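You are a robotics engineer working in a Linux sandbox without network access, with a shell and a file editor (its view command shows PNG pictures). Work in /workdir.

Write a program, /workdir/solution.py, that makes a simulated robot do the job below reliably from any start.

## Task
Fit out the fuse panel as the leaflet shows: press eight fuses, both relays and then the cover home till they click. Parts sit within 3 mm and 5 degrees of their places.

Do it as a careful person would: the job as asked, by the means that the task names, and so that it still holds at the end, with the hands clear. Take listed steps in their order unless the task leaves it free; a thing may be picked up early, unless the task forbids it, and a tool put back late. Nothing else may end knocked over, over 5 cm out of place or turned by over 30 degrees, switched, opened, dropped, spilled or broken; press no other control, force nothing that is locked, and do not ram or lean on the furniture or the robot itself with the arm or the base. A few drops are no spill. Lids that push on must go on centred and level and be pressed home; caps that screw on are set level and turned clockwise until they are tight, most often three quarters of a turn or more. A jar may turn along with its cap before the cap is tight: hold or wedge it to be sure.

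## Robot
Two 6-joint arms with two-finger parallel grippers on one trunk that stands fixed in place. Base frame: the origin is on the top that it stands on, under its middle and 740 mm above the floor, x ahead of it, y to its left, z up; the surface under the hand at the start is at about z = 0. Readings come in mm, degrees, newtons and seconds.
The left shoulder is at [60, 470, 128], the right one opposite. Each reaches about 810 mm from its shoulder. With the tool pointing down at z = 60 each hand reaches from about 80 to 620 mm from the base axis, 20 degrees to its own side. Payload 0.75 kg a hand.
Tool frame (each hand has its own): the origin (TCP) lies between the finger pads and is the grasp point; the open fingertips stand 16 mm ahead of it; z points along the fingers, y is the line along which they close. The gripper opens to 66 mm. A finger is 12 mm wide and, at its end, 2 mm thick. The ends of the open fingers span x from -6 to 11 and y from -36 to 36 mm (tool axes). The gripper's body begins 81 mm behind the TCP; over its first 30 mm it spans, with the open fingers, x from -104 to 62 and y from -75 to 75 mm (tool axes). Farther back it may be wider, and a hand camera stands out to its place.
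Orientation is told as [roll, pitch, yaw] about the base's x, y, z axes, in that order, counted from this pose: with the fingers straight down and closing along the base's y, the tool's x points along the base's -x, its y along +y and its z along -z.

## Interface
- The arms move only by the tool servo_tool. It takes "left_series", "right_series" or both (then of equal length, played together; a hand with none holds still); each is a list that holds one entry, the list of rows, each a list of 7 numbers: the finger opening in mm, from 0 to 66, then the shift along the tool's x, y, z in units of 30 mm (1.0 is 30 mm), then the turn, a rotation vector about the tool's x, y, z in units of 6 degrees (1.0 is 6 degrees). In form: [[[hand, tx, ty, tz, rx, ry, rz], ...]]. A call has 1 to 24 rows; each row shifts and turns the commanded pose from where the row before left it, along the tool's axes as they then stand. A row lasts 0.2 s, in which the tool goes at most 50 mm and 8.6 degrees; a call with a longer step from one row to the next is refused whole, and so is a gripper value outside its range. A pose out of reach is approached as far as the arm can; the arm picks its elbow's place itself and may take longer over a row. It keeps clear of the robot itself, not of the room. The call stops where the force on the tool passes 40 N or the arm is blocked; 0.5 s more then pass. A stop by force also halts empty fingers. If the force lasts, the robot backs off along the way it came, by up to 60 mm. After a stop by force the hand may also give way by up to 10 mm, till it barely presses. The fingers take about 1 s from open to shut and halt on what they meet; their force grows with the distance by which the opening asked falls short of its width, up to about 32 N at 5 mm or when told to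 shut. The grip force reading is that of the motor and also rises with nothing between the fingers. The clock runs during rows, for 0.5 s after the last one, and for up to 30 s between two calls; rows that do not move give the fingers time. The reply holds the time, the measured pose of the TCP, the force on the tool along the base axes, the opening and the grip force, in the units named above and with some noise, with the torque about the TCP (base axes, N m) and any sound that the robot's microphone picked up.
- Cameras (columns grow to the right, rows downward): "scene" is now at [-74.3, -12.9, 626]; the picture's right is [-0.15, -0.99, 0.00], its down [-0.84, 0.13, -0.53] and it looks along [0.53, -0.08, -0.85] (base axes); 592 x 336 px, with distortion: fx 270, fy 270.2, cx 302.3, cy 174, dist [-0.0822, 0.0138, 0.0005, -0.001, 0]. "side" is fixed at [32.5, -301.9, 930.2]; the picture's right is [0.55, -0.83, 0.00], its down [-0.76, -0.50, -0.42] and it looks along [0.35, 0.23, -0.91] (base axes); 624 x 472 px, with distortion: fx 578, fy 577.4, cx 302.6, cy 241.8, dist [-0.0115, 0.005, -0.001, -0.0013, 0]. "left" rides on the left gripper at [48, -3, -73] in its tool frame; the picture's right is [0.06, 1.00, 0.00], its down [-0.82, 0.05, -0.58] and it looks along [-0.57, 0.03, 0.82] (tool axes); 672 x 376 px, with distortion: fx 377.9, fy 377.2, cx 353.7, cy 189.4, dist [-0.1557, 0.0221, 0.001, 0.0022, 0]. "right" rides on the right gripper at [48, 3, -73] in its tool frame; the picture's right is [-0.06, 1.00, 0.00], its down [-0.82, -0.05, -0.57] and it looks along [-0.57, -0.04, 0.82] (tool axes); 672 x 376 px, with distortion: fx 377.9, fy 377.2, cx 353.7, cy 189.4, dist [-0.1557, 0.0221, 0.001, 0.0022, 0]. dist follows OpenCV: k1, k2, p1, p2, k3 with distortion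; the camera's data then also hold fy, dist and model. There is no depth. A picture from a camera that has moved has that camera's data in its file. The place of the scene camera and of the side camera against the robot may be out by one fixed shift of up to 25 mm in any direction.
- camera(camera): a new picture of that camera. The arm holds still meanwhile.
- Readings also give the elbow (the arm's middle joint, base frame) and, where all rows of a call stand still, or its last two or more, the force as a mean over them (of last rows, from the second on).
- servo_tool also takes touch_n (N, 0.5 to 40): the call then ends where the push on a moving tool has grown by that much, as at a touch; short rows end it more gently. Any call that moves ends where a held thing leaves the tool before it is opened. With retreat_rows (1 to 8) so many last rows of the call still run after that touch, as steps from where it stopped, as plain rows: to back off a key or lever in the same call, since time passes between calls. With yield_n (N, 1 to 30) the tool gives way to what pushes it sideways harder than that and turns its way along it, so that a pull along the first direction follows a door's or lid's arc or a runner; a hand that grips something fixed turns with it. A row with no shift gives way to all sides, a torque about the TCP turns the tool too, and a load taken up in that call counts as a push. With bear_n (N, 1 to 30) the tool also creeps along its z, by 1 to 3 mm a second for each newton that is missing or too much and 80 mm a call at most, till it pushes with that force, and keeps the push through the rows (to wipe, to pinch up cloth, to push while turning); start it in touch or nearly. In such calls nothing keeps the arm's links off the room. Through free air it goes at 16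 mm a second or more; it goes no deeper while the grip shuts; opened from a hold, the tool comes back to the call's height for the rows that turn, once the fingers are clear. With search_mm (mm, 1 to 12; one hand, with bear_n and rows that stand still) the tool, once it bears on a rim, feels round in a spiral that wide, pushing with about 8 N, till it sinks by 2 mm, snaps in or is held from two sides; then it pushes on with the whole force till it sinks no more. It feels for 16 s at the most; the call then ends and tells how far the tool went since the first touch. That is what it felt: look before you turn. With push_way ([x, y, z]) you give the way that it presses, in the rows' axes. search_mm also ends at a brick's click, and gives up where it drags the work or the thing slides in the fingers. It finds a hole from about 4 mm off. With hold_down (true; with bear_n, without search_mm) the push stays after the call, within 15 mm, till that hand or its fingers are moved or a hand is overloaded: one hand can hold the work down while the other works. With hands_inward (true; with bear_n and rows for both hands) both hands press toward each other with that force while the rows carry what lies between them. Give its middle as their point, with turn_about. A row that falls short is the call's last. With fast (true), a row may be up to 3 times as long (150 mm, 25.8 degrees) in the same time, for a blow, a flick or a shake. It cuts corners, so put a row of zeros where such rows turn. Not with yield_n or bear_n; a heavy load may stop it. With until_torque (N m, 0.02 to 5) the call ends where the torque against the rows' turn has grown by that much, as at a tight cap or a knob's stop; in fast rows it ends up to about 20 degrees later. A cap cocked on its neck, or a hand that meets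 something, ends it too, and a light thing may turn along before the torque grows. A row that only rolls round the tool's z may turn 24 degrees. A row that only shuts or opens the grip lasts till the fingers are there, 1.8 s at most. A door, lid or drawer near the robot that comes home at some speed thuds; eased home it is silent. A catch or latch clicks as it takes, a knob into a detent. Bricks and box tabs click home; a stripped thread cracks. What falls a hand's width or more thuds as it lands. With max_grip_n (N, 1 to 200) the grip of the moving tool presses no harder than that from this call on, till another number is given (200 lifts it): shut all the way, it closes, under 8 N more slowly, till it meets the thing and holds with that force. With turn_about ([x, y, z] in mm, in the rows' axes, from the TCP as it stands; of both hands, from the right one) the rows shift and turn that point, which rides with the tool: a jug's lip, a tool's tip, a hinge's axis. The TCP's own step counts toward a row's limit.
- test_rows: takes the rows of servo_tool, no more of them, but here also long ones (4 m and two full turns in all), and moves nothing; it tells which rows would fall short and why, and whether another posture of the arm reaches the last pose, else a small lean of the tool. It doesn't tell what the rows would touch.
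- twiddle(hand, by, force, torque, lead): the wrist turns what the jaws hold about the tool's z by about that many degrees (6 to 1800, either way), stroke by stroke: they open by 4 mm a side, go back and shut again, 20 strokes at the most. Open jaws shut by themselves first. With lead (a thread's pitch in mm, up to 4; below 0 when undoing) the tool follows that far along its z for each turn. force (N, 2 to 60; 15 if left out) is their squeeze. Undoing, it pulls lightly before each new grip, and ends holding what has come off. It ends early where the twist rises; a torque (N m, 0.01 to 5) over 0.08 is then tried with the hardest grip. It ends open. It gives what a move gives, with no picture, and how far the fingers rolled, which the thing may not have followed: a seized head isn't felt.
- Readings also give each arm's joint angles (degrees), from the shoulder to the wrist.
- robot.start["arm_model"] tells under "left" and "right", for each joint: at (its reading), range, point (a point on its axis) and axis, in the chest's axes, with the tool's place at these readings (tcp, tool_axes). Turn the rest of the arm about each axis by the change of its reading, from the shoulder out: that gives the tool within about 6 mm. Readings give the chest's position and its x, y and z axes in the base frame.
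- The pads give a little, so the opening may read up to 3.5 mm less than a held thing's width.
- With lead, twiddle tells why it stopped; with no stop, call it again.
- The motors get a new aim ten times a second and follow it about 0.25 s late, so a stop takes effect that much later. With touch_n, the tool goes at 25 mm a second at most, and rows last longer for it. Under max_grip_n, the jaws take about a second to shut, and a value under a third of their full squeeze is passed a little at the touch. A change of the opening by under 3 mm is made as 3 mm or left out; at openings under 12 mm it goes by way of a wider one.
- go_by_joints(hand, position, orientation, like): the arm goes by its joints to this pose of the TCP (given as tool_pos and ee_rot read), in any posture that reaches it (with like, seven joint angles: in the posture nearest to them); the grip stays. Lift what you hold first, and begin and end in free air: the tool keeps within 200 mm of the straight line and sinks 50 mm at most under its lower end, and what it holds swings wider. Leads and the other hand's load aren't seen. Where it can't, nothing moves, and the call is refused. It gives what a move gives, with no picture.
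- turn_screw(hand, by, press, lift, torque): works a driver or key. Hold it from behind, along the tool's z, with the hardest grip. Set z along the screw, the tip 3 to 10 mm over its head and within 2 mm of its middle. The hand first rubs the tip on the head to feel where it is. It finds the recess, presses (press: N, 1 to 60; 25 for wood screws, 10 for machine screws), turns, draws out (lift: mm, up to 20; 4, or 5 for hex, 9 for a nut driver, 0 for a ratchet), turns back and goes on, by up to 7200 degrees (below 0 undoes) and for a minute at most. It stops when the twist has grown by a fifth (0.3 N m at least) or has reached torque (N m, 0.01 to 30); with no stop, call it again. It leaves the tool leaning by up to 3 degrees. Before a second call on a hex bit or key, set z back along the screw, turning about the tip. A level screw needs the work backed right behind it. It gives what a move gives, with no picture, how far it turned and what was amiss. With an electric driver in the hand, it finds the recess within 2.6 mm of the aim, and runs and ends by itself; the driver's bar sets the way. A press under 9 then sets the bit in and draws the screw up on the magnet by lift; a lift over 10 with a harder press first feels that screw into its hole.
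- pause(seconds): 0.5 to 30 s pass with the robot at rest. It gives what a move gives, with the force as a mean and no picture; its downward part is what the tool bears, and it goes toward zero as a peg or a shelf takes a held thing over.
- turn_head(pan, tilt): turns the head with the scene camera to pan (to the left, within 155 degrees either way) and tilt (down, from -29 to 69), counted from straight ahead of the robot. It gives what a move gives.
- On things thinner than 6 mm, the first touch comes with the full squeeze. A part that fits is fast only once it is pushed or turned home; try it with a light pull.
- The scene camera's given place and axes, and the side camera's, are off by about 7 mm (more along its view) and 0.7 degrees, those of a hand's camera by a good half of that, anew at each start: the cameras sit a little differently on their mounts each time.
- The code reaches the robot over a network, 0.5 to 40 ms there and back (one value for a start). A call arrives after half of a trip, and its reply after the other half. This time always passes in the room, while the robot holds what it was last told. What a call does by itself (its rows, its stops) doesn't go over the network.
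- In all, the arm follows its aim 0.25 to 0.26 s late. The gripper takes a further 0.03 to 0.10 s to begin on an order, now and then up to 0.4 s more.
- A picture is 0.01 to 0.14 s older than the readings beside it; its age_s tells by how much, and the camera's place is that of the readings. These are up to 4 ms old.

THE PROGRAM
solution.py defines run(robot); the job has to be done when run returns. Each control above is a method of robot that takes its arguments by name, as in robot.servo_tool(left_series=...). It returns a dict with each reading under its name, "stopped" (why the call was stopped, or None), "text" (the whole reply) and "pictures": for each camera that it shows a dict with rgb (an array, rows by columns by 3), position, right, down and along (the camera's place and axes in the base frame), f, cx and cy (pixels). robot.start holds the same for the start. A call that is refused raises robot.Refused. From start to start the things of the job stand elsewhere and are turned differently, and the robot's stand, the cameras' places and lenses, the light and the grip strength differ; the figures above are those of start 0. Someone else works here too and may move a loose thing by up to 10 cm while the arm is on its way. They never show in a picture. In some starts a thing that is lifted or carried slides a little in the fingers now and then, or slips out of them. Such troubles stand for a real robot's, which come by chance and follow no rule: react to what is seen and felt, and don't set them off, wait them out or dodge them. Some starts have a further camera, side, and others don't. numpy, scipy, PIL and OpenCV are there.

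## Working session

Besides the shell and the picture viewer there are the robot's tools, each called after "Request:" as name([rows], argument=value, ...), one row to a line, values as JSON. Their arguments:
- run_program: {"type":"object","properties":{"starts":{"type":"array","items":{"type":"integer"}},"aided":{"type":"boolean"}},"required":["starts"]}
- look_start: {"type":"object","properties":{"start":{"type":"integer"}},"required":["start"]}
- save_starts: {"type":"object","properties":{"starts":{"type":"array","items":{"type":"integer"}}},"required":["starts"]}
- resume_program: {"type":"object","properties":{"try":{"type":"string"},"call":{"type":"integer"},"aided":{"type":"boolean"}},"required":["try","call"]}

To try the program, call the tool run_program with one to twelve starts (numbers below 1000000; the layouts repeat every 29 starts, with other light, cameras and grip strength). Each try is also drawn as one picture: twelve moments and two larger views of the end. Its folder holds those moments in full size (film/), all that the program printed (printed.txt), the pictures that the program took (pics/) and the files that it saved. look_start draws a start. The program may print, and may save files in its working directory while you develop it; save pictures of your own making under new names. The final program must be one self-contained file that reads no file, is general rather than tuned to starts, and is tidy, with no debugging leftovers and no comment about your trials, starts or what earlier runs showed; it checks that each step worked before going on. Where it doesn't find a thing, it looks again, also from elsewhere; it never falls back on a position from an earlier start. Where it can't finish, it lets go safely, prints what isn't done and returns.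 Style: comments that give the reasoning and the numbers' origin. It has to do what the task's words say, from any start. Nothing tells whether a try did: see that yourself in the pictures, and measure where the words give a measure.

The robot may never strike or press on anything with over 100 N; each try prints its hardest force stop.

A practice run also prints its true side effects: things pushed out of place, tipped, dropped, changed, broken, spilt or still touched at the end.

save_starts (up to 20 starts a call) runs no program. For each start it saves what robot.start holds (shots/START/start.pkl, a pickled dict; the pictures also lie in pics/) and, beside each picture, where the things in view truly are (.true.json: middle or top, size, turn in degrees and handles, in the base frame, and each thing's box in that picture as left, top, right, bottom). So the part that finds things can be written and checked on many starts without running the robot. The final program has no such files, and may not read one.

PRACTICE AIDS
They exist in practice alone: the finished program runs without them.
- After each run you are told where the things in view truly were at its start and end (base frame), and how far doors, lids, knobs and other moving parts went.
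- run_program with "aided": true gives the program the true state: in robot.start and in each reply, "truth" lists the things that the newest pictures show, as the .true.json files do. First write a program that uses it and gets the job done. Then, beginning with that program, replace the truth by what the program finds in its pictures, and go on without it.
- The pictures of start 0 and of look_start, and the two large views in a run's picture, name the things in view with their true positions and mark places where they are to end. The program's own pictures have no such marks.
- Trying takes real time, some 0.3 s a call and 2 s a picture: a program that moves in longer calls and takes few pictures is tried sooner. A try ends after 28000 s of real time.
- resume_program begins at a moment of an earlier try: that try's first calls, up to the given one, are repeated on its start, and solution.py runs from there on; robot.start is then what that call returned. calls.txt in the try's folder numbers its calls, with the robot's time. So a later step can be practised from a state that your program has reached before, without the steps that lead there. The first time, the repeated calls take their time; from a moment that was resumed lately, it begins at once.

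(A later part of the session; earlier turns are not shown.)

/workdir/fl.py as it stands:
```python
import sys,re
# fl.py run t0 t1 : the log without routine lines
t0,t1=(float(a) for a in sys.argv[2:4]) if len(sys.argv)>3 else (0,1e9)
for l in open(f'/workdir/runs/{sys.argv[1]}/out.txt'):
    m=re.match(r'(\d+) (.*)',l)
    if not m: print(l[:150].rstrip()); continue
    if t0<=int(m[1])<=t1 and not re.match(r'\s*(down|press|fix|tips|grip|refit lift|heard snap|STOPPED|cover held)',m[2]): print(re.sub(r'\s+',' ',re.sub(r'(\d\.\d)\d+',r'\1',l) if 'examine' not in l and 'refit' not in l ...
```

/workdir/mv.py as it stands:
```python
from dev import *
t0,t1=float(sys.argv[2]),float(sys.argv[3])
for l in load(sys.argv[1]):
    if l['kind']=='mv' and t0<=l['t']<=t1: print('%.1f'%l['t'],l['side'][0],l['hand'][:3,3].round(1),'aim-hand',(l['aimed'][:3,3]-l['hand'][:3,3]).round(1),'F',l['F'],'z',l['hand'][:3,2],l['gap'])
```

Request:
run_program(starts=[20,23,24,26,30,34,64,44,80,31,41,42], aided=true)

```text
start 20: the program ran to its end; ended at 1133 s after 849 calls; force stops 0; side effects: none; picture: runs/023_start20/film.png
truly, at the start (base frame, mm): red blade fuse middle [486.0, -124.0, 3.0], turned -26.0 degrees; blue blade fuse middle [175.0, -117.0, 3.0], turned -116.0 degrees; orange blade fuse middle [357.0, -377.0, 3.0], turned -125.0 degrees; green blade fuse middle [489.0, -25.0, 3.0], turned 88.0 degrees; brown blade fuse middle [187.0, -171.0, 3.0], turned 125.0 degrees; yellow blade fuse middle [223.0, -63.0, 3.0], turned -99.0 degrees; red blade fuse middle [182.0, -38.0, 3.0], turned 175.0 degrees; blue blade fuse middle [260.0, -364.0, 3.0], turned 132.0 degrees; relay middle [229.0, -125.0, 8.0], turned -76.0 degrees; relay middle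 [414.0, -366.0, 8.0], turned -63.0 degrees; clear panel cover middle [294.0, 127.0, 28.0], turned -153.0 degrees; white blade fuse middle [263.0, -281.0, 18.0], turned -90.0 degrees; purple blade fuse middle [335.0, -239.0, 18.0], turned -90.0 degrees; small pumpkin roll middle [265.0, -520.0, 37.0], turned -90.0 degrees; fuse holder middle [355.0, -260.0, 9.0], turned -90.0 degrees; sugared slate board middle [265.0, -520.0, 4.0], turned -90.0 degrees
truly, at the end (base frame, mm): red blade fuse middle [385.0, 12.0, 40.0], turned 90.0 degrees; blue blade fuse middle [385.0, -21.0, 40.0], turned 90.0 degrees; orange blade fuse middle [385.0, -54.0, 40.0], turned 90.0 degrees; green blade fuse middle [385.0, -87.0, 40.0], turned 90.0 degrees; brown blade fuse middle [338.0, 12.0, 41.0], turned 90.0 degrees; yellow blade fuse middle [338.0, -21.0, 41.0], turned 90.0 degrees; red blade fuse middle [338.0, -54.0, 41.0], turned 90.0 degrees; blue blade fuse middle [338.0, -87.0, 40.0], turned 90.0 degrees; relay middle [338.0, -129.0, 47.0], turned 90.0 degrees; relay middle [385.0, -128.0, 46.0], turned 90.0 degrees; clear panel cover middle [355.0, -60.0, 58.0], turned -89.0 degrees; food mill bowl middle [377.0, 565.0, 66.0], turned -90.0 degrees; small pumpkin roll middle [265.0, -520.0, 37.0], turned -90.0 degrees; sugared slate board middle [265.0, -520.0, 4.0], turned -90.0 degrees; mill paddle middle [325.0, 325.0, 62.0], turned -90.0 degrees; bearing sleeve middle [410.0, 360.0, 32.0], turned -90.0 degrees
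Setback: the fingers landed on something

start 23: the program ran to its end; ended at 1094 s after 866 calls; force stops 0; side effects: none; picture: runs/023_start23/film.png
truly, at the start (base frame, mm): red blade fuse middle [312.0, -371.0, 3.0], turned 24.0 degrees; blue blade fuse middle [111.0, -246.0, 3.0], turned 61.0 degrees; orange blade fuse middle [157.0, -61.0, 3.0], turned 93.0 degrees; green blade fuse middle [186.0, -206.0, 3.0], turned 85.0 degrees; brown blade fuse middle [479.0, -1.0, 3.0], turned 41.0 degrees; yellow blade fuse middle [203.0, -54.0, 3.0], turned 159.0 degrees; red blade fuse middle [190.0, -255.0, 3.0], turned -85.0 degrees; blue blade fuse middle [455.0, -53.0, 3.0], turned 13.0 degrees; relay middle [474.0, -124.0, 8.0], turned -2.0 degrees; relay middle [375.0, -381.0, 8.0], turned -121.0 degrees; clear panel cover middle [333.0, 162.0, 28.0], turned 18.0 degrees; purple blade fuse middle [335.0, -239.0, 18.0], turned -90.0 degrees; white blade fuse middle [263.0, -281.0, 18.0], turned -90.0 degrees; brass crank nut middle [410.0, 290.0, 16.0], turned -90.0 degrees; fuse holder middle [355.0, -260.0, 9.0], turned -90.0 degrees; leaflet middle [629.0, -60.0, 133.0], turned -90.0 degrees
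truly, at the end (base frame, mm): red blade fuse middle [338.0, -54.0, 40.0], turned 90.0 degrees; blue blade fuse middle [338.0, -87.0, 41.0], turned 90.0 degrees; orange blade fuse middle [385.0, -54.0, 41.0], turned 90.0 degrees; green blade fuse middle [385.0, -87.0, 41.0], turned 90.0 degrees; brown blade fuse middle [338.0, 12.0, 40.0], turned 90.0 degrees; yellow blade fuse middle [338.0, -21.0, 40.0], turned 90.0 degrees; red blade fuse middle [385.0, 12.0, 40.0], turned 90.0 degrees; blue blade fuse middle [385.0, -21.0, 40.0], turned 90.0 degrees; relay middle [385.0, -128.0, 46.0], turned 90.0 degrees; relay middle [338.0, -128.0, 46.0], turned 90.0 degrees; clear panel cover middle [355.0, -60.0, 58.0], turned 90.0 degrees; food mill bowl middle [377.0, 565.0, 66.0], turned -90.0 degrees; small pumpkin roll middle [265.0, -520.0, 37.0], turned -90.0 degrees; sugared slate board middle [265.0, -520.0, 4.0], turned -90.0 degrees; mill paddle middle [325.0, 325.0, 62.0], turned -90.0 degrees; bearing sleeve middle [410.0, 360.0, 32.0], turned -90.0 degrees

start 24: the program ran to its end; ended at 1100 s after 856 calls; force stops 0; side effects: none; picture: runs/023_start24/film.png
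truly, at the start (base frame, mm): red blade fuse middle [302.0, -374.0, 3.0], turned 100.0 degrees; blue blade fuse middle [463.0, -11.0, 3.0], turned -147.0 degrees; orange blade fuse middle [480.0, -78.0, 3.0], turned 15.0 degrees; green blade fuse middle [181.0, -108.0, 3.0], turned 56.0 degrees; brown blade fuse middle [265.0, -350.0, 3.0], turned 104.0 degrees; yellow blade fuse middle [372.0, -376.0, 3.0], turned -139.0 degrees; red blade fuse middle [190.0, -162.0, 3.0], turned -133.0 degrees; blue blade fuse middle [502.0, -237.0, 3.0], turned -57.0 degrees; relay middle [492.0, -125.0, 8.0], turned 84.0 degrees; relay middle [90.0, -164.0, 8.0], turned 83.0 degrees; clear panel cover middle [269.0, 123.0, 28.0], turned 19.0 degrees; food mill bowl middle [377.0, 565.0, 66.0], turned -90.0 degrees; bearing sleeve middle [410.0, 360.0, 32.0], turned -90.0 degrees; thumb nut middle [465.0, 365.0, 16.0], turned -90.0 degrees; mill paddle middle [325.0, 325.0, 62.0], turned -90.0 degrees; mill parts board middle [365.0, 325.0, 10.0], turned -90.0 degrees
truly, at the end (base frame, mm): red blade fuse middle [338.0, -54.0, 41.0], turned 90.0 degrees; blue blade fuse middle [338.0, -87.0, 40.0], turned 90.0 degrees; orange blade fuse middle [385.0, -54.0, 40.0], turned 90.0 degrees; green blade fuse middle [385.0, -87.0, 40.0], turned 90.0 degrees; brown blade fuse middle [338.0, 12.0, 40.0], turned 90.0 degrees; yellow blade fuse middle [338.0, -21.0, 40.0], turned 90.0 degrees; red blade fuse middle [385.0, 12.0, 40.0], turned 90.0 degrees; blue blade fuse middle [385.0, -21.0, 40.0], turned 90.0 degrees; relay middle [338.0, -129.0, 47.0], turned 90.0 degrees; relay middle [385.0, -128.0, 47.0], turned 90.0 degrees; clear panel cover middle [355.0, -60.0, 58.0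], turned 90.0 degrees; food mill bowl middle [377.0, 565.0, 66.0], turned -90.0 degrees; small pumpkin roll middle [265.0, -520.0, 37.0], turned -90.0 degrees; sugared slate board middle [265.0, -520.0, 4.0], turned -90.0 degrees; mill paddle middle [325.0, 325.0, 62.0], turned -90.0 degrees; bearing sleeve middle [410.0, 360.0, 32.0], turned -90.0 degrees
Setback: stopped in row 15 (right hand): the held thing left the tool; the commanded pose is now the measured one

start 26: the program ran to its end; ended at 1120 s after 878 calls; force stops 0; side effects: none; picture: runs/023_start26/film.png
truly, at the start (base frame, mm): red blade fuse middle [200.0, -111.0, 3.0], turned 162.0 degrees; blue blade fuse middle [465.0, -80.0, 3.0], turned -54.0 degrees; orange blade fuse middle [119.0, -166.0, 3.0], turned 87.0 degrees; green blade fuse middle [486.0, -133.0, 3.0], turned 139.0 degrees; brown blade fuse middle [453.0, -341.0, 3.0], turned 101.0 degrees; yellow blade fuse middle [254.0, -107.0, 3.0], turned -127.0 degrees; red blade fuse middle [458.0, 24.0, 3.0], turned 126.0 degrees; blue blade fuse middle [161.0, -102.0, 3.0], turned 76.0 degrees; relay middle [444.0, 120.0, 8.0], turned 39.0 degrees; relay middle [241.0, -48.0, 8.0], turned 23.0 degrees; clear panel cover middle [277.0, 127.0, 28.0], turned -161.0 degrees; purple blade fuse middle [335.0, -239.0, 18.0], turned -90.0 degrees; white blade fuse middle [263.0, -281.0, 18.0], turned -90.0 degrees; fuse holder middle [355.0, -260.0, 9.0], turned -90.0 degrees; brass crank nut middle [410.0, 290.0, 16.0], turned -90.0 degrees; mill paddle middle [325.0, 325.0, 62.0], turned -90.0 degrees
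truly, at the end (base frame, mm): red blade fuse middle [385.0, 12.0, 40.0], turned 90.0 degrees; blue blade fuse middle [385.0, -21.0, 40.0], turned 90.0 degrees; orange blade fuse middle [385.0, -54.0, 40.0], turned 90.0 degrees; green blade fuse middle [385.0, -87.0, 40.0], turned 90.0 degrees; brown blade fuse middle [338.0, 12.0, 41.0], turned 90.0 degrees; yellow blade fuse middle [338.0, -21.0, 40.0], turned -90.0 degrees; red blade fuse middle [338.0, -54.0, 40.0], turned 90.0 degrees; blue blade fuse middle [338.0, -87.0, 40.0], turned 90.0 degrees; relay middle [338.0, -128.0, 47.0], turned 90.0 degrees; relay middle [385.0, -128.0, 47.0], turned 90.0 degrees; clear panel cover middle [355.0, -60.0, 58.0], turned -90.0 degrees; food mill bowl middle [377.0, 565.0, 66.0], turned -90.0 degrees; small pumpkin roll middle [265.0, -520.0, 37.0], turned -90.0 degrees; sugared slate board middle [265.0, -520.0, 4.0], turned -90.0 degrees; mill paddle middle [325.0, 325.0, 62.0], turned -90.0 degrees; bearing sleeve middle [410.0, 360.0, 32.0], turned -90.0 degrees
Setback: the part has slid in the fingers
Setback: stopped in row 22 (right hand): the held thing left the tool; the commanded pose is now the measured one

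start 30: the program ran to its end; ended at 1144 s after 842 calls; force stops 0; side effects: none; picture: runs/023_start30/film.png
truly, at the start (base frame, mm): red blade fuse middle [407.0, -395.0, 3.0], turned 58.0 degrees; blue blade fuse middle [498.0, -79.0, 3.0], turned -133.0 degrees; orange blade fuse middle [444.0, -169.0, 3.0], turned -116.0 degrees; green blade fuse middle [509.0, -330.0, 3.0], turned -66.0 degrees; brown blade fuse middle [501.0, -174.0, 3.0], turned 89.0 degrees; yellow blade fuse middle [133.0, -301.0, 3.0], turned -174.0 degrees; red blade fuse middle [226.0, -72.0, 3.0], turned 28.0 degrees; blue blade fuse middle [457.0, -44.0, 3.0], turned -95.0 degrees; relay middle [232.0, 20.0, 8.0], turned -175.0 degrees; relay middle [237.0, -146.0, 8.0], turned -163.0 degrees; clear panel cover middle [331.0, 171.0, 28.0], turned 176.0 degrees; purple blade fuse middle [335.0, -239.0, 18.0], turned -90.0 degrees; fuse holder middle [355.0, -260.0, 9.0], turned -90.0 degrees; white blade fuse middle [263.0, -281.0, 18.0], turned -90.0 degrees; small pumpkin roll middle [265.0, -520.0, 37.0], turned -90.0 degrees; sugared slate board middle [265.0, -520.0, 4.0], turned -90.0 degrees
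truly, at the end (base frame, mm): red blade fuse middle [385.0, 12.0, 40.0], turned 90.0 degrees; blue blade fuse middle [338.0, -87.0, 40.0], turned 90.0 degrees; orange blade fuse middle [385.0, -54.0, 41.0], turned 90.0 degrees; green blade fuse middle [385.0, -87.0, 40.0], turned 90.0 degrees; brown blade fuse middle [338.0, 12.0, 41.0], turned 90.0 degrees; yellow blade fuse middle [338.0, -21.0, 40.0], turned 90.0 degrees; red blade fuse middle [338.0, -54.0, 40.0], turned 90.0 degrees; blue blade fuse middle [385.0, -21.0, 40.0], turned 90.0 degrees; relay middle [338.0, -128.0, 46.0], turned 90.0 degrees; relay middle [385.0, -128.0, 47.0], turned 90.0 degrees; clear panel cover middle [355.0, -60.0, 58.0], turned 90.0 degrees; food mill bowl middle [377.0, 565.0, 66.0], turned -90.0 degrees; small pumpkin roll middle [265.0, -520.0, 37.0], turned -90.0 degrees; sugared slate board middle [265.0, -520.0, 4.0], turned -90.0 degrees; mill paddle middle [325.0, 325.0, 62.0], turned -90.0 degrees; bearing sleeve middle [410.0, 360.0, 32.0], turned -90.0 degrees
Setback: the part is no longer there

start 34: the program ran to its end; ended at 1086 s after 839 calls; force stops 0; side effects: none; picture: runs/023_start34/film.png
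truly, at the start (base frame, mm): red blade fuse middle [438.0, -338.0, 3.0], turned -128.0 degrees; blue blade fuse middle [479.0, -86.0, 3.0], turned -62.0 degrees; orange blade fuse middle [247.0, -102.0, 3.0], turned -10.0 degrees; green blade fuse middle [112.0, -129.0, 3.0], turned -57.0 degrees; brown blade fuse middle [139.0, -88.0, 3.0], turned -16.0 degrees; yellow blade fuse middle [456.0, -195.0, 3.0], turned -14.0 degrees; red blade fuse middle [197.0, -324.0, 3.0], turned -147.0 degrees; blue blade fuse middle [108.0, -269.0, 3.0], turned 107.0 degrees; relay middle [487.0, -347.0, 8.0], turned 38.0 degrees; relay middle [217.0, -148.0, 8.0], turned -91.0 degrees; clear panel cover middle [362.0, 141.0, 28.0], turned -6.0 degrees; food mill bowl middle [377.0, 565.0, 66.0], turned -90.0 degrees; bearing sleeve middle [410.0, 360.0, 32.0], turned -90.0 degrees; white blade fuse middle [263.0, -281.0, 18.0], turned -90.0 degrees; purple blade fuse middle [335.0, -239.0, 18.0], turned -90.0 degrees; thumb nut middle [465.0, 365.0, 16.0], turned -90.0 degrees
truly, at the end (base frame, mm): red blade fuse middle [338.0, -54.0, 40.0], turned 90.0 degrees; blue blade fuse middle [338.0, -87.0, 40.0], turned 90.0 degrees; orange blade fuse middle [385.0, -54.0, 40.0], turned 90.0 degrees; green blade fuse middle [385.0, -87.0, 40.0], turned 90.0 degrees; brown blade fuse middle [338.0, 12.0, 40.0], turned 90.0 degrees; yellow blade fuse middle [338.0, -21.0, 40.0], turned 90.0 degrees; red blade fuse middle [385.0, 12.0, 40.0], turned 90.0 degrees; blue blade fuse middle [385.0, -21.0, 40.0], turned 90.0 degrees; relay middle [385.0, -129.0, 47.0], turned 90.0 degrees; relay middle [338.0, -128.0, 46.0], turned 90.0 degrees; clear panel cover middle [355.0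, -60.0, 58.0], turned -89.0 degrees; food mill bowl middle [377.0, 565.0, 66.0], turned -90.0 degrees; small pumpkin roll middle [265.0, -520.0, 37.0], turned -90.0 degrees; sugared slate board middle [265.0, -520.0, 4.0], turned -90.0 degrees; mill paddle middle [325.0, 325.0, 62.0], turned -90.0 degrees; bearing sleeve middle [410.0, 360.0, 32.0], turned -90.0 degrees
Setback: the part stands in its socket but has not clicked

start 64: the program ran to its end; ended at 1728 s after 1319 calls; force stops 0; side effects: none; picture: runs/023_start64/film.png
truly, at the start (base frame, mm): red blade fuse middle [460.0, -105.0, 3.0], turned 139.0 degrees; blue blade fuse middle [350.0, -305.0, 3.0], turned -170.0 degrees; orange blade fuse middle [433.0, -301.0, 3.0], turned -18.0 degrees; green blade fuse middle [389.0, -322.0, 3.0], turned -24.0 degrees; brown blade fuse middle [199.0, -189.0, 3.0], turned 135.0 degrees; yellow blade fuse middle [511.0, -230.0, 3.0], turned 105.0 degrees; red blade fuse middle [231.0, 32.0, 3.0], turned 83.0 degrees; blue blade fuse middle [451.0, 14.0, 3.0], turned 2.0 degrees; relay middle [549.0, -335.0, 8.0], turned -127.0 degrees; relay middle [169.0, -66.0, 8.0], turned 101.0 degrees; clear panel cover middle [375.0, 190.0, 28.0], turned -6.0 degrees; white blade fuse middle [263.0, -231.0, 18.0], turned -90.0 degrees; purple blade fuse middle [335.0, -189.0, 18.0], turned -90.0 degrees; fuse holder middle [355.0, -210.0, 9.0], turned -90.0 degrees; leaflet middle [628.0, 15.0, 133.0], turned -92.0 degrees; small pumpkin roll middle [265.0, -470.0, 37.0], turned -90.0 degrees
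truly, at the end (base frame, mm): red blade fuse middle [338.0, -4.0, 40.0], turned 90.0 degrees; blue blade fuse middle [338.0, -37.0, 40.0], turned 90.0 degrees; orange blade fuse middle [385.0, -4.0, 40.0], turned 90.0 degrees; green blade fuse middle [385.0, -37.0, 41.0], turned 90.0 degrees; brown blade fuse middle [338.0, 62.0, 40.0], turned 90.0 degrees; yellow blade fuse middle [338.0, 29.0, 41.0], turned 90.0 degrees; red blade fuse middle [385.0, 62.0, 40.0], turned 90.0 degrees; blue blade fuse middle [385.0, 29.0, 40.0], turned 90.0 degrees; relay middle [338.0, -79.0, 48.0], turned 90.0 degrees; relay middle [385.0, -78.0, 46.0], turned 90.0 degrees; clear panel cover middle [355.0, -10.0, 58.0], turned -90.0 degrees; small pumpkin roll middle [265.0, -470.0, 37.0], turned -90.0 degrees; mill paddle middle [325.0, 375.0, 62.0], turned -90.0 degrees; food mill bowl middle [377.0, 615.0, 66.0], turned -90.0 degrees; sugared slate board middle [265.0, -470.0, 4.0], turned -90.0 degrees; bearing sleeve middle [410.0, 410.0, 32.0], turned -90.0 degrees
Setback: the pins do not find their slots
Setback: the fingers landed on something
Setback: the part stands in its socket but has not clicked
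Setback: no free way for the arm
Setback: the part is no longer there
Setback: the part has slid in the fingers
Setback: the pins do not find their slots
Setback: the fingers shut on nothing

start 44: the program ran to its end; ended at 1093 s after 841 calls; force stops 0; side effects: none; picture: runs/023_start44/film.png
truly, at the start (base frame, mm): red blade fuse middle [178.0, -34.0, 3.0], turned 14.0 degrees; blue blade fuse middle [470.0, -67.0, 3.0], turned -25.0 degrees; orange blade fuse middle [453.0, -364.0, 3.0], turned 9.0 degrees; green blade fuse middle [460.0, -123.0, 3.0], turned -56.0 degrees; brown blade fuse middle [207.0, -125.0, 3.0], turned -74.0 degrees; yellow blade fuse middle [508.0, -196.0, 3.0], turned 93.0 degrees; red blade fuse middle [158.0, -267.0, 3.0], turned -129.0 degrees; blue blade fuse middle [202.0, -180.0, 3.0], turned 32.0 degrees; relay middle [380.0, 148.0, 8.0], turned 31.0 degrees; relay middle [394.0, -351.0, 8.0], turned 100.0 degrees; clear panel cover middle [222.0, 145.0, 28.0], turned 6.0 degrees; white blade fuse middle [263.0, -281.0, 18.0], turned -90.0 degrees; purple blade fuse middle [335.0, -239.0, 18.0], turned -90.0 degrees; fuse holder middle [355.0, -260.0, 9.0], turned -90.0 degrees; small pumpkin roll middle [265.0, -520.0, 37.0], turned -90.0 degrees; mill paddle middle [325.0, 325.0, 62.0], turned -90.0 degrees
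truly, at the end (base frame, mm): red blade fuse middle [385.0, 12.0, 40.0], turned 90.0 degrees; blue blade fuse middle [385.0, -21.0, 41.0], turned 90.0 degrees; orange blade fuse middle [385.0, -54.0, 41.0], turned 90.0 degrees; green blade fuse middle [385.0, -87.0, 41.0], turned 90.0 degrees; brown blade fuse middle [338.0, 12.0, 41.0], turned 90.0 degrees; yellow blade fuse middle [338.0, -21.0, 40.0], turned 90.0 degrees; red blade fuse middle [338.0, -54.0, 41.0], turned 90.0 degrees; blue blade fuse middle [338.0, -87.0, 40.0], turned 90.0 degrees; relay middle [385.0, -128.0, 46.0], turned 90.0 degrees; relay middle [338.0, -129.0, 47.0], turned 90.0 degrees; clear panel cover middle [355.0, -60.0, 58.0], turned 90.0 degrees; food mill bowl middle [377.0, 565.0, 66.0], turned -90.0 degrees; small pumpkin roll middle [265.0, -520.0, 37.0], turned -90.0 degrees; sugared slate board middle [265.0, -520.0, 4.0], turned -90.0 degrees; mill paddle middle [325.0, 325.0, 62.0], turned -90.0 degrees; bearing sleeve middle [410.0, 360.0, 32.0], turned -90.0 degrees

start 80: the program ran to its end; ended at 1341 s after 1013 calls; force stops 0; side effects: none; picture: runs/023_start80/film.png
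truly, at the start (base frame, mm): red blade fuse middle [227.0, -57.0, 3.0], turned 23.0 degrees; blue blade fuse middle [455.0, -72.0, 3.0], turned 18.0 degrees; orange blade fuse middle [439.0, 152.0, 3.0], turned 135.0 degrees; green blade fuse middle [487.0, -113.0, 3.0], turned -45.0 degrees; brown blade fuse middle [493.0, 4.0, 3.0], turned -176.0 degrees; yellow blade fuse middle [465.0, -155.0, 3.0], turned 99.0 degrees; red blade fuse middle [359.0, -338.0, 3.0], turned 78.0 degrees; blue blade fuse middle [504.0, -172.0, 3.0], turned 90.0 degrees; relay middle [409.0, -412.0, 8.0], turned 52.0 degrees; relay middle [211.0, -109.0, 8.0], turned 58.0 degrees; clear panel cover middle [199.0, 91.0, 28.0], turned -79.0 degrees; purple blade fuse middle [335.0, -239.0, 18.0], turned -90.0 degrees; fuse holder middle [355.0, -260.0, 9.0], turned -90.0 degrees; white blade fuse middle [263.0, -281.0, 18.0], turned -90.0 degrees; leaflet middle [629.0, -60.0, 133.0], turned -90.0 degrees; brass crank nut middle [410.0, 290.0, 16.0], turned -90.0 degrees
truly, at the end (base frame, mm): red blade fuse middle [338.0, -54.0, 40.0], turned 90.0 degrees; blue blade fuse middle [338.0, -87.0, 41.0], turned 90.0 degrees; orange blade fuse middle [385.0, -54.0, 41.0], turned -90.0 degrees; green blade fuse middle [385.0, -87.0, 40.0], turned 90.0 degrees; brown blade fuse middle [338.0, 12.0, 40.0], turned 90.0 degrees; yellow blade fuse middle [338.0, -21.0, 40.0], turned 90.0 degrees; red blade fuse middle [385.0, 12.0, 40.0], turned 90.0 degrees; blue blade fuse middle [385.0, -21.0, 40.0], turned 90.0 degrees; relay middle [385.0, -128.0, 47.0], turned 90.0 degrees; relay middle [338.0, -128.0, 47.0], turned 90.0 degrees; clear panel cover middle [355.0, -60.0, 58.0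], turned 90.0 degrees; food mill bowl middle [377.0, 566.0, 66.0], turned -90.0 degrees; small pumpkin roll middle [265.0, -520.0, 37.0], turned -90.0 degrees; sugared slate board middle [265.0, -520.0, 4.0], turned -90.0 degrees; mill paddle middle [325.0, 325.0, 62.0], turned -90.0 degrees; bearing sleeve middle [410.0, 360.0, 32.0], turned -90.0 degrees
Setback: stopped in row 13 (right hand): the held thing left the tool; the commanded pose is now the measured one
Setback: stopped in row 8 (right hand): the held thing left the tool; the commanded pose is now the measured one
Setback: the part has slid in the fingers
Setback: stopped in row 5 (right hand): the held thing left the tool; the commanded pose is now the measured one

start 31: the program ran to its end; ended at 1068 s after 813 calls; force stops 0; side effects: none; picture: runs/023_start31/film.png
truly, at the start (base frame, mm): red blade fuse middle [453.0, -386.0, 3.0], turned -159.0 degrees; blue blade fuse middle [179.0, -230.0, 3.0], turned 2.0 degrees; orange blade fuse middle [481.0, -15.0, 3.0], turned -98.0 degrees; green blade fuse middle [505.0, -215.0, 3.0], turned -141.0 degrees; brown blade fuse middle [406.0, -385.0, 3.0], turned 39.0 degrees; yellow blade fuse middle [235.0, -49.0, 3.0], turned -126.0 degrees; red blade fuse middle [182.0, -114.0, 3.0], turned 172.0 degrees; blue blade fuse middle [490.0, -165.0, 3.0], turned -169.0 degrees; relay middle [480.0, -109.0, 8.0], turned -129.0 degrees; relay middle [124.0, -68.0, 8.0], turned 63.0 degrees; clear panel cover middle [277.0, 150.0, 28.0], turned -1.0 degrees; fuse holder middle [355.0, -260.0, 9.0], turned -90.0 degrees; purple blade fuse middle [335.0, -239.0, 18.0], turned -90.0 degrees; white blade fuse middle [263.0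, -281.0, 18.0], turned -90.0 degrees; small pumpkin roll middle [265.0, -520.0, 37.0], turned -90.0 degrees; sugared slate board middle [265.0, -520.0, 4.0], turned -90.0 degrees
truly, at the end (base frame, mm): red blade fuse middle [338.0, -54.0, 40.0], turned 90.0 degrees; blue blade fuse middle [338.0, -87.0, 40.0], turned 90.0 degrees; orange blade fuse middle [385.0, -54.0, 40.0], turned 90.0 degrees; green blade fuse middle [385.0, -87.0, 40.0], turned 90.0 degrees; brown blade fuse middle [338.0, 12.0, 40.0], turned 90.0 degrees; yellow blade fuse middle [338.0, -21.0, 40.0], turned 90.0 degrees; red blade fuse middle [385.0, 12.0, 40.0], turned 90.0 degrees; blue blade fuse middle [385.0, -21.0, 40.0], turned 90.0 degrees; relay middle [338.0, -128.0, 46.0], turned 90.0 degrees; relay middle [385.0, -128.0, 47.0], turned 90.0 degrees; clear panel cover middle [355.0, -60.0, 58.0], turned 90.0 degrees; small pumpkin roll middle [265.0, -520.0, 37.0], turned -90.0 degrees; food mill bowl middle [377.0, 565.0, 66.0], turned -90.0 degrees; sugared slate board middle [265.0, -520.0, 4.0], turned -90.0 degrees; mill paddle middle [325.0, 325.0, 62.0], turned -90.0 degrees; bearing sleeve middle [410.0, 360.0, 32.0], turned -90.0 degrees

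start 41: the program ran to its end; ended at 1901 s after 1285 calls; force stops 0; side effects: none; picture: runs/023_start41/film.png
truly, at the start (base frame, mm): red blade fuse middle [478.0, -106.0, 3.0], turned -23.0 degrees; blue blade fuse middle [604.0, -289.0, 3.0], turned 135.0 degrees; orange blade fuse middle [294.0, 68.0, 3.0], turned 178.0 degrees; green blade fuse middle [492.0, -234.0, 3.0], turned -47.0 degrees; brown blade fuse middle [184.0, -297.0, 3.0], turned 16.0 degrees; yellow blade fuse middle [393.0, 70.0, 9.0], turned 133.0 degrees; red blade fuse middle [218.0, -172.0, 3.0], turned 153.0 degrees; blue blade fuse middle [306.0, -202.0, 3.0], turned -179.0 degrees; relay middle [447.0, -172.0, 8.0], turned 33.0 degrees; relay middle [258.0, -101.0, 8.0], turned 121.0 degrees; clear panel cover middle [310.0, 177.0, 28.0], turned 177.0 degrees; purple blade fuse middle [335.0, -239.0, 18.0], turned -90.0 degrees; white blade fuse middle [263.0, -281.0, 18.0], turned -90.0 degrees; fuse holder middle [355.0, -260.0, 9.0], turned -90.0 degrees; leaflet middle [627.0, -33.0, 133.0], turned -92.0 degrees; brass crank nut middle [410.0, 290.0, 16.0], turned -90.0 degrees
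truly, at the end (base frame, mm): red blade fuse middle [478.0, -106.0, 3.0], turned -23.0 degrees; blue blade fuse middle [604.0, -289.0, 3.0], turned 135.0 degrees; orange blade fuse middle [294.0, 68.0, 3.0], turned 178.0 degrees; green blade fuse middle [-50.0, 200.0, 3.0], turned 57.0 degrees; brown blade fuse middle [184.0, -297.0, 3.0], turned 16.0 degrees; yellow blade fuse middle [393.0, 70.0, 9.0], turned 133.0 degrees; red blade fuse middle [218.0, -172.0, 3.0], turned 153.0 degrees; blue blade fuse middle [306.0, -202.0, 3.0], turned -179.0 degrees; relay middle [447.0, -172.0, 8.0], turned 33.0 degrees; relay middle [258.0, -101.0, 8.0], turned 121.0 degrees; clear panel cover middle [310.0, 177.0, 28.0], turned 177.0 degrees; food mill bowl middle [377.0, 565.0, 66.0], turned -90.0 degrees; small pumpkin roll middle [265.0, -520.0, 37.0], turned -90.0 degrees; sugared slate board middle [265.0, -520.0, 4.0], turned -90.0 degrees; mill paddle middle [325.0, 325.0, 62.0], turned -90.0 degrees; bearing sleeve middle [410.0, 360.0, 32.0], turned -90.0 degrees
Setback: stopped in row 15 (right hand): the held thing left the tool; the commanded pose is now the measured one
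Setback: no green is to be seen
Setback: no green is to be seen
Setback: no green is to be seen
Setback: no green is to be seen
Setback: no green is to be seen
Setback: no green is to be seen
Setback: no green is to be seen
Not done: green at 30, -27 mm from the panel's middle; orange at 30, 6 mm from the panel's middle; blue at 30, 39 mm from the panel's middle; red at 30, 72 mm from the panel's middle; blue at -17, -27 mm from the panel's middle; red at -17, 6 mm from the panel's middle; yellow at -17, 39 mm from the panel's middle; brown at -17, 72 mm from the panel's middle; relay at 30, -68 mm from the panel's middle; relay at -17, -68 mm from the panel's middle; the cover

start 42: the program ran to its end; ended at 1044 s after 810 calls; force stops 0; side effects: none; picture: runs/023_start42/film.png
truly, at the start (base frame, mm): red blade fuse middle [498.0, -354.0, 3.0], turned -118.0 degrees; blue blade fuse middle [249.0, -246.0, 3.0], turned -167.0 degrees; orange blade fuse middle [433.0, -275.0, 8.0], turned 89.0 degrees; green blade fuse middle [456.0, -437.0, 3.0], turned 2.0 degrees; brown blade fuse middle [358.0, 7.0, 3.0], turned -13.0 degrees; yellow blade fuse middle [465.0, -185.0, 3.0], turned -64.0 degrees; red blade fuse middle [500.0, -306.0, 3.0], turned 147.0 degrees; blue blade fuse middle [503.0, -201.0, 3.0], turned -8.0 degrees; relay middle [498.0, -261.0, 8.0], turned -160.0 degrees; relay middle [455.0, -122.0, 8.0], turned 74.0 degrees; clear panel cover middle [206.0, 35.0, 28.0], turned -146.0 degrees; white blade fuse middle [263.0, -381.0, 18.0], turned -90.0 degrees; purple blade fuse middle [335.0, -339.0, 18.0], turned -90.0 degrees; mill paddle middle [325.0, 225.0, 62.0], turned -90.0 degrees; fuse holder middle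 [355.0, -360.0, 9.0], turned -90.0 degrees; brass crank nut middle [410.0, 190.0, 16.0], turned -90.0 degrees
truly, at the end (base frame, mm): red blade fuse middle [385.0, -88.0, 41.0], turned 90.0 degrees; blue blade fuse middle [385.0, -121.0, 41.0], turned 90.0 degrees; orange blade fuse middle [385.0, -154.0, 41.0], turned 90.0 degrees; green blade fuse middle [385.0, -187.0, 41.0], turned 90.0 degrees; brown blade fuse middle [338.0, -88.0, 40.0], turned 90.0 degrees; yellow blade fuse middle [338.0, -121.0, 40.0], turned 90.0 degrees; red blade fuse middle [338.0, -154.0, 40.0], turned 90.0 degrees; blue blade fuse middle [338.0, -187.0, 40.0], turned 90.0 degrees; relay middle [385.0, -228.0, 47.0], turned 90.0 degrees; relay middle [338.0, -228.0, 47.0], turned 90.0 degrees; clear panel cover middle [355.0, -160.0, 58.0], turned 90.0 degrees; food mill bowl middle [377.0, 465.0, 66.0], turned -90.0 degrees; white blade fuse middle [263.0, -381.0, 18.0], turned -90.0 degrees; small pumpkin roll middle [265.0, -620.0, 37.0], turned -90.0 degrees; purple blade fuse middle [335.0, -339.0, 18.0], turned -90.0 degrees; fuse holder middle [355.0, -360.0, 9.0], turned -90.0 degrees
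Setback: the part is no longer there
```

```bash
cd /workdir; python3 fl.py 023_start41 0 700 | tail -32 | cut -c1-140; python3 mv.py 023_start41 380 470 | tail -40 | cut -c1-150
```

```text
182 cover [-44.8 236.8] 176.7 0.9 
191 examine blue 1 True [-48.93 -137.47 2.46] [0. 0. 1.] 0.86 0.45 
196 examine blue 2 True [-48.87 -137.5 2.46] [0. 0. 1.] 0.8 1.61 
202 examine green 1 True [135.04 -175.78 2.46] [0. 0. 1.] 0.83 0.54 
207 examine green 2 True [135.15 -175.64 2.46] [0. 0. 1.] 0.75 1.24 
212 examine red 1 True [122.64 -48.64 2.46] [0. 0. 1.] 0.86 0.33 
218 examine red 2 True [122.71 -48.57 2.46] [0. 0. 1.] 0.81 1.04 
229 examine orange 1 True [-60.44 132.51 2.46] [0. 0. 1.] 0.86 0.39 
234 examine orange 2 True [-60.32 132.07 2.46] [0. 0. 1.] 0.78 1.58 
244 examine red 1 True [-135.97 -107.67 2.46] [0. 0. 1.] 0.87 0.1 
250 examine red 2 True [-135.82 -107.47 2.46] [0. 0. 1.] 0.8 0.82 
258 examine blue 1 True [251.8 -226.05 2.46] [0. 0. 1.] 0.87 0.33 
264 examine blue 2 True [251.87 -226.13 2.46] [0. 0. 1.] 0.84 0.79 
270 examine relay 1 True [94.67 -114.39 7.5 ] [0. 0. 1.] 0.61 0.72 
275 examine relay 2 True [94.5 -114.13 7.5 ] [0. 0. 1.] 0.61 1.69 
281 examine brown 1 True [-170.83 -239.17 2.46] [0. 0. 1.] 0.78 0.24 
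287 examine brown 2 True [-170.87 -239.17 2.46] [0. 0. 1.] 0.69 0.51 
292 examine relay 1 True [-95.89 -40.13 7.5 ] [0. 0. 1.] 0.55 0.3 
298 examine relay 2 True [-95.86 -39.88 7.5 ] [0. 0. 1.] 0.61 0.47 
309 examine yellow 1 True [37.4 130.67 6.05] [1. 0. 0.] 0.88 0.03 
314 examine yellow 2 True [37.33 130.81 6.05] [1. 0. 0.] 0.78 0.28 
314 fetch green [135.1 -175.6 2.4] right gap 37.1 lean 0 -> [-171.3 -10.1 1.7 ] 
334 refit pick [0.94] [-1.57 -0.96 -3.11 -0.15 0.08 1.18] 
345 sunk [-0.3 -0.4 -0.3] [-0.2 -0.3 11.8] 
346 gap 20.5 
357 SETBACK stopped in row 15 (right hand): the held thing left the tool; the commanded pose is now the measured one 
372 search [-171. -10.5 13.4] 130 3 
448 search [0. 0. 0.] 900 18 
567 search [0. 0. 0.] 900 27 
567 SETBACK no green is to be seen 
589 search [-171. -10.5 13.4] 130 3 
667 search [0. 0. 0.] 900 16 
387.9 r [  79.9 -274.4  179.7] aim-hand [-2.6 -1.  14. ] F [12.1  6.   0.8] z [-0.31 -0.5  -0.81] 66.0
391.3 r [-29.4  44.3 170.5] aim-hand [1.5 0.3 7.7] F [ -5.8 -12.3  -4.2] z [ 0.21 -0.15 -0.97] 66.0
392.0 r [-29.2  44.8 170.2] aim-hand [ 1.3 -0.2  8. ] F [-1.5 -2.3  1.1] z [ 0.22 -0.14 -0.97] 66.0
393.6 r [-118.2   46.3  160.7] aim-hand [ 0.3 -1.7 17.5] F [ 5.  15.9  3.5] z [ 0.21 -0.16 -0.96] 66.0
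394.4 r [-118.2   46.2  160.8] aim-hand [ 0.3 -1.6 17.4] F [ 3.5 15.5  2.4] z [ 0.21 -0.16 -0.96] 66.0
396.2 r [-59.2  17.9 171.1] aim-hand [0.3 1.8 7.2] F [ -5.4 -14.2  -5.8] z [ 0.12 -0.24 -0.96] 66.0
396.9 r [-59.2  17.9 171.1] aim-hand [0.3 1.8 7.2] F [ -5.6 -13.4  -5.3] z [ 0.12 -0.24 -0.96] 66.0
399.8 r [  81.8 -278.8  180.1] aim-hand [-0.1 -2.1 13.5] F [9.5 6.3 2.6] z [-0.02 -0.59 -0.81] 66.0
400.5 r [  81.9 -278.9  180.6] aim-hand [-0.1 -2.  13. ] F [10.4  6.9  0.8] z [-0.02 -0.59 -0.81] 66.0
403.1 r [-117.5 -225.3  173.9] aim-hand [-0.4 -0.1  4.3] F [3.4 5.5 1.7] z [ 0.22 -0.14 -0.97] 66.0
403.9 r [-117.5 -225.4  173.8] aim-hand [-0.4 -0.   4.4] F [2.6 5.8 1.1] z [ 0.22 -0.14 -0.97] 66.0
409.3 r [-82.4 102.3 191.1] aim-hand [ 0.7 88.6  2.5] F [-4.5 -9.7 -3.7] z [ 0.05  0.4  -0.92] 66.0
411.6 r [-80.8 187.1 181.8] aim-hand [-0.9  3.8 11.9] F [ -6.5 -12.5  -3.9] z [-0.    0.55 -0.84] 66.0
412.3 r [-80.9 187.6 181.2] aim-hand [-0.8  3.3 12.4] F [-3.7 -9.8 -2.8] z [-0.    0.55 -0.83] 66.0
416.4 r [ -80.7 -283.8  175.3] aim-hand [-1.   0.3  2.9] F [5.8 2.5 1.6] z [-0.01  0.25 -0.97] 66.0
417.1 r [ -80.9 -283.9  175.2] aim-hand [-0.8  0.4  3. ] F [5.9 1.9 2.1] z [-0.01  0.25 -0.97] 66.0
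419.7 r [ 188.1 -361.3  184.9] aim-hand [ 5.5 -0.4  8.7] F [-8.2 -0.7 -1.4] z [ 0.48  0.29 -0.83] 66.0
420.4 r [ 188.2 -361.3  185.1] aim-hand [ 5.4 -0.4  8.5] F [-7.6 -0.2 -0.9] z [ 0.48  0.29 -0.83] 66.0
422.7 r [ -18.3 -328.2  174.5] aim-hand [-1.3 -0.8  3.7] F [7.2 0.7 1.7] z [ 0.22  0.13 -0.97] 66.0
423.4 r [ -18.8 -328.3  174.5] aim-hand [-0.8 -0.6  3.7] F [7.1 1.8 0.8] z [ 0.21  0.12 -0.97] 66.0
427.7 r [-274.9   99.1  183.9] aim-hand [-0.4  3.5  9.8] F [ -3.6 -10.4  -2.2] z [-0.5   0.27 -0.83] 66.0
428.4 r [-275.    99.9  183.6] aim-hand [-0.3  2.7 10.1] F [-3.1 -9.6 -3.2] z [-0.5   0.27 -0.82] 66.0
431.1 r [  3.5 101.  182.6] aim-hand [-1.8  2.6 11. ] F [-11.8 -12.4  -4.7] z [-0.29  0.48 -0.82] 66.0
431.9 r [  3.8 101.2 183.1] aim-hand [-2.   2.4 10.5] F [-11.4 -13.3  -5.1] z [-0.29  0.48 -0.82] 66.0
433.9 r [-183.1  103.6  174.4] aim-hand [-2.2 -0.9 19.2] F [ 7.  14.   1.8] z [-0.5   0.26 -0.83] 66.0
434.6 r [-182.8  102.7  173.9] aim-hand [-2.5 -0.1 19.7] F [ 6.  12.8  1.9] z [-0.5   0.26 -0.83] 66.0
437.2 r [ 97.7  98.6 181.9] aim-hand [ 0.6  2.3 11.7] F [-11.3 -11.6  -3.8] z [-0.01  0.56 -0.83] 66.0
437.9 r [ 97.5  98.9 182. ] aim-hand [ 0.8  2.  11.6] F [-10.8 -10.   -3.7] z [-0.01  0.56 -0.83] 66.0
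443.2 r [ -65.5 -410.9  249.5] aim-hand [-2.8 -1.1  3.9] F [ 6.3 -0.3  2.5] z [-0.02 -0.05 -1.  ] 66.0
446.8 l [ 95.2 263.8 169.9] aim-hand [ 0.9 -0.6  6.4] F [-9.7  5.9 -3.8] z [-0.27  0.01 -0.96] 66.0
447.6 l [ 95.3 263.7 169.7] aim-hand [ 0.8 -0.5  6.6] F [-9.3  6.5 -3.9] z [-0.27  0.01 -0.96] 66.0
454.3 l [-69.  532.6 252. ] aim-hand [0.3 1.1 0.4] F [ 0.4 -0.7  3.7] z [-0.01  0.03 -1.  ] 66.0
456.5 r [ -99.5 -264.7  131.3] aim-hand [-1.4  0.9  2.3] F [ 0.8 -0.2  2.8] z [-0.57 -0.   -0.82] 66.0
457.2 r [ -99.7 -264.7  131.2] aim-hand [-1.2  0.9  2.4] F [1.1 0.5 3.3] z [-0.57 -0.   -0.82] 66.0
460.0 r [-191.7    1.5  127.5] aim-hand [0.8 4.7 6.2] F [-4.9 -7.3 -1.1] z [-0.58 -0.02 -0.81] 66.0
460.8 r [-191.6    1.6  127.5] aim-hand [0.7 4.6 6.2] F [-4.5 -7.5 -0.9] z [-0.58 -0.02 -0.81] 66.0
464.8 r [ 121.9 -265.5  114.5] aim-hand [2.2 1.7 7.4] F [-11.3  -2.7  -1.9] z [-0.28 -0.   -0.96] 66.0
465.6 r [ 122.  -265.4  114.6] aim-hand [2.1 1.7 7.3] F [-9.9 -2.3 -2. ] z [-0.28 -0.   -0.96] 66.0
469.2 r [-58.4   3.8 114.2] aim-hand [2.4 2.4 7.6] F [-5.3 -8.2 -1.5] z [-0.27 -0.02 -0.96] 66.0
469.9 r [-58.3   3.9 114.2] aim-hand [2.3 2.3 7.6] F [-5.7 -7.8 -0.9] z [-0.27 -0.02 -0.96] 66.0
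```

```bash
cd /workdir; python3 fl.py 023_start64 380 2000 | grep -v -E "examine|sunk|gap" | cut -c1-130
```

```text
392 head 0.59 [-0.03 0.89] 
395 MISSED 27.0 [-3.9 6.3 26.5] [0. 0. 0.] 
398 head 0.59 [-0.02 0.88] 
402 MISSED 27.9 [-1.8 1.9 27.4] [0. 0. 0.] 
405 head 0.57 [-0.02 0.9 ] 
409 MISSED 28.6 [-1.6 1.5 28.6] [0. 0. 0.] 
412 head 0.55 [0.02 0.66] 
418 MISSED 27.2 [-0.2 1.7 26.5] [0. 0. 0.] 
419 SETBACK the pins do not find their slots 
459 refit pick [0.89] [0.82 0.54 -0.55 0. 0.01 -0.38] 
462 SETBACK the fingers landed on something 
481 search [112.1 -9.7 2.4] 130 4 
500 refit pick [0.91] [-0.22 0.8 -1.57 0.14 0.11 -0.27] 
527 take green [-167.2 11.1 2.4] right 45 
540 refit take [0.94] [-3.55 0.44 -0.38 -0.26 0.32 -0.41] 
565 head 1.0 [-0.05 0.12] 
577 head 0.98 [-0.25 0.07] 
579 head 0.99 [-0.39 -0.54] 
579 SETBACK stands in its socket but has not clicked 
587 head 1.0 [-0.57 -0.18] 
607 RESULT poked green 30.0 -27 
607 take orange [80.1 -293.1 2.4] right 45 
612 refit take [0.99] [-0.93 0.34 -0.03 -0.32 0.36 -0.54] 
634 head 1.0 [0. 0.06] 
644 head 1.0 [-0.23 -0.13] 
644 RESULT orange 30.0 6 
658 refit pick [0.91] [-2.72 1.57 -1.69 0.14 0.22 -0.56] 
676 take blue [-170.9 11.6 2.4] right 45 
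680 refit take [0.93] [-0.07 0.99 -0.81 -0.29 0.17 0.52] 
701 head 0.98 [0. 0.52] 
709 head 1.0 [-0.25 -0.13] 
709 RESULT blue 30.0 39 
733 refit pick [0.95] [-0.62 0.52 -0.7 0.05 -0.03 -0.74] 
748 SETBACK no free way for the arm 
771 refit pick [0.18] [0.16 -4.19 -0.25 0.07 -0. 0.85] 
771 SETBACK is no longer there 
793 search [-171.4 32.1 2.4] 130 3 
810 take red [-170.2 28.1 2.4] right 45 
823 refit take [0.95] [-3.77 -0.39 -0.74 -0.33 0.34 -0.92] 
840 head 1.0 [0. 0.11] 
851 head 1.0 [-0.33 -0.23] 
851 RESULT red 30.0 72 
868 refit pick [0.9] [1.62 -0.01 0.49 0.02 -0.04 0.6 ] 
893 take blue [-189.6 -149.6 2.4] right 48 
900 refit take [0.93] [-0.17 0.53 0.58 -0.45 0.43 0.03] 
920 head 0.95 [0.22 -1.06] 
920 SETBACK has slid in the fingers 
963 refit pick [0.99] [-1.36 0.91 -0.83 -0.06 0. 0.63] 
994 take blue [-167.9 31.2 2.4] right 48 
1006 refit take [0.91] [-3.24 0.2 -0.45 -0.4 0.34 -0.27] 
1025 head 0.98 [-0.03 0.09] 
1036 head 0.94 [0.44 0.03] 
1036 RESULT blue -17.0 -27 
1050 refit pick [0.81] [-0.38 1.3 -0.8 -0.06 -0.1 1.26] 
1078 take red [-191.3 -148.7 2.4] right 50 
1086 refit take [0.91] [-1.41 -0.24 0.67 -0.45 0.33 -0.27] 
1102 head 0.98 [0. 0.18] 
1113 head 0.99 [-0.23 -0.01] 
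1113 RESULT red -17.0 6 
1125 refit pick [1.] [-0.21 -1.36 -0.79 -0.05 0.12 -0.43] 
1155 take yellow [-170.9 -128.7 2.4] left 45 
1166 refit take [0.98] [-1.35 2.36 -1.57 0.43 -0.25 -0.56] 
1183 head 0.92 [0. 0.63] 
1194 MISSED 7.6 [-1.2 -1.0 9.4] [0.2 0. 0. ] 
1195 head 0.5 [-0. 0.64] 
1204 head 0.25 [0.01 0.47] 
1204 MISSED 0.0 [-4.3 3.1 6.7] [0.2 0. 0. ] 
1205 head 0.68 [0.01 -0.16] 
1216 head 0.61 [-0.14 -1.92] 
1216 MISSED -0.2 [0.0 0.8 7.2] [0.7 -0.2 0. ] 
1221 head 0.64 [0.16 -0.65] 
1231 head 0.67 [0.45 -0.37] 
1231 MISSED -0.4 [1.2 2.0 7.9] [0.7 -0.2 0. ] 
1232 SETBACK the pins do not find their slots 
1261 take yellow [-107.8 69.6 2.4] left 45 
1267 refit take [0.97] [-0.73 0.21 -0.97 -0.1 -0.52 1.61] 
1287 head 1.0 [-0. 0.12] 
1296 head 1.0 [-0.43 -0.03] 
1296 RESULT yellow -17.0 39 
1316 refit pick [0.8] [0.28 1.03 -1.24 0.05 -0.04 0.31] 
1366 refit pick [0.95] [0.21 0.11 -1.15 -0.05 -0.05 -0.15] 
1370 SETBACK the fingers shut on nothing 
1398 search [-151.4 27.5 2.4] 130 4 
1425 refit pick [0.9] [-1.06 0.22 -1.28 0.03 0.09 0.94] 
1459 take brown [-148.2 32.6 2.4] left 45 
1467 refit take [0.84] [-0.83 1.51 -2.14 0.7 -0.31 -0.49] 
1482 head 0.79 [0. 0.13] 
1489 MISSED 5.6 [-0.6 -0.2 7.7] [0.7 0. 0. ] 
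1490 head 0.55 [0. 0.19] 
1501 head 0.85 [-0.18 0.38] 
1501 RESULT brown -17.0 72 
1524 refit pick [0.91] [0.13 0.21 1.49 0.01 0.28 2.35] 
1542 take relay [-149.3 -28.2 7.5 ] right 45 
1551 refit take [1. 1.] [-2.08 -0.79 0.01 -0.33 0.34 -0.16] 
1570 head 1.0 [-0. -0.01] 
1583 head 1.0 [-0.09 -0.48] 
1583 RESULT relay 30.0 -68 
1602 refit pick [0.99] [0.3 1.51 1.16 0.12 0.32 -0.7 ] 
1631 take relay [-149.8 -26.8 7.5 ] right 45 
1639 refit take [1. 1.] [-0.3 -1.06 -0.12 -0.34 0.39 0.33] 
1658 head 1.0 [-0.01 -0. ] 
1669 head 1.0 [3.26 -0.63] 
1669 RESULT relay -17.0 -68 
1669 cover left 12 
1684 cover fit [0.9 0.9] [0.2 -0.3 -3.4 -0.1 0.5 -0.0] 
1688 cover fit [0.9 0.6] [-0.8 1.2 3.0 0.1 1.5 0.1] 
1722 RESULT cover 
1728 END cpu 191 
```

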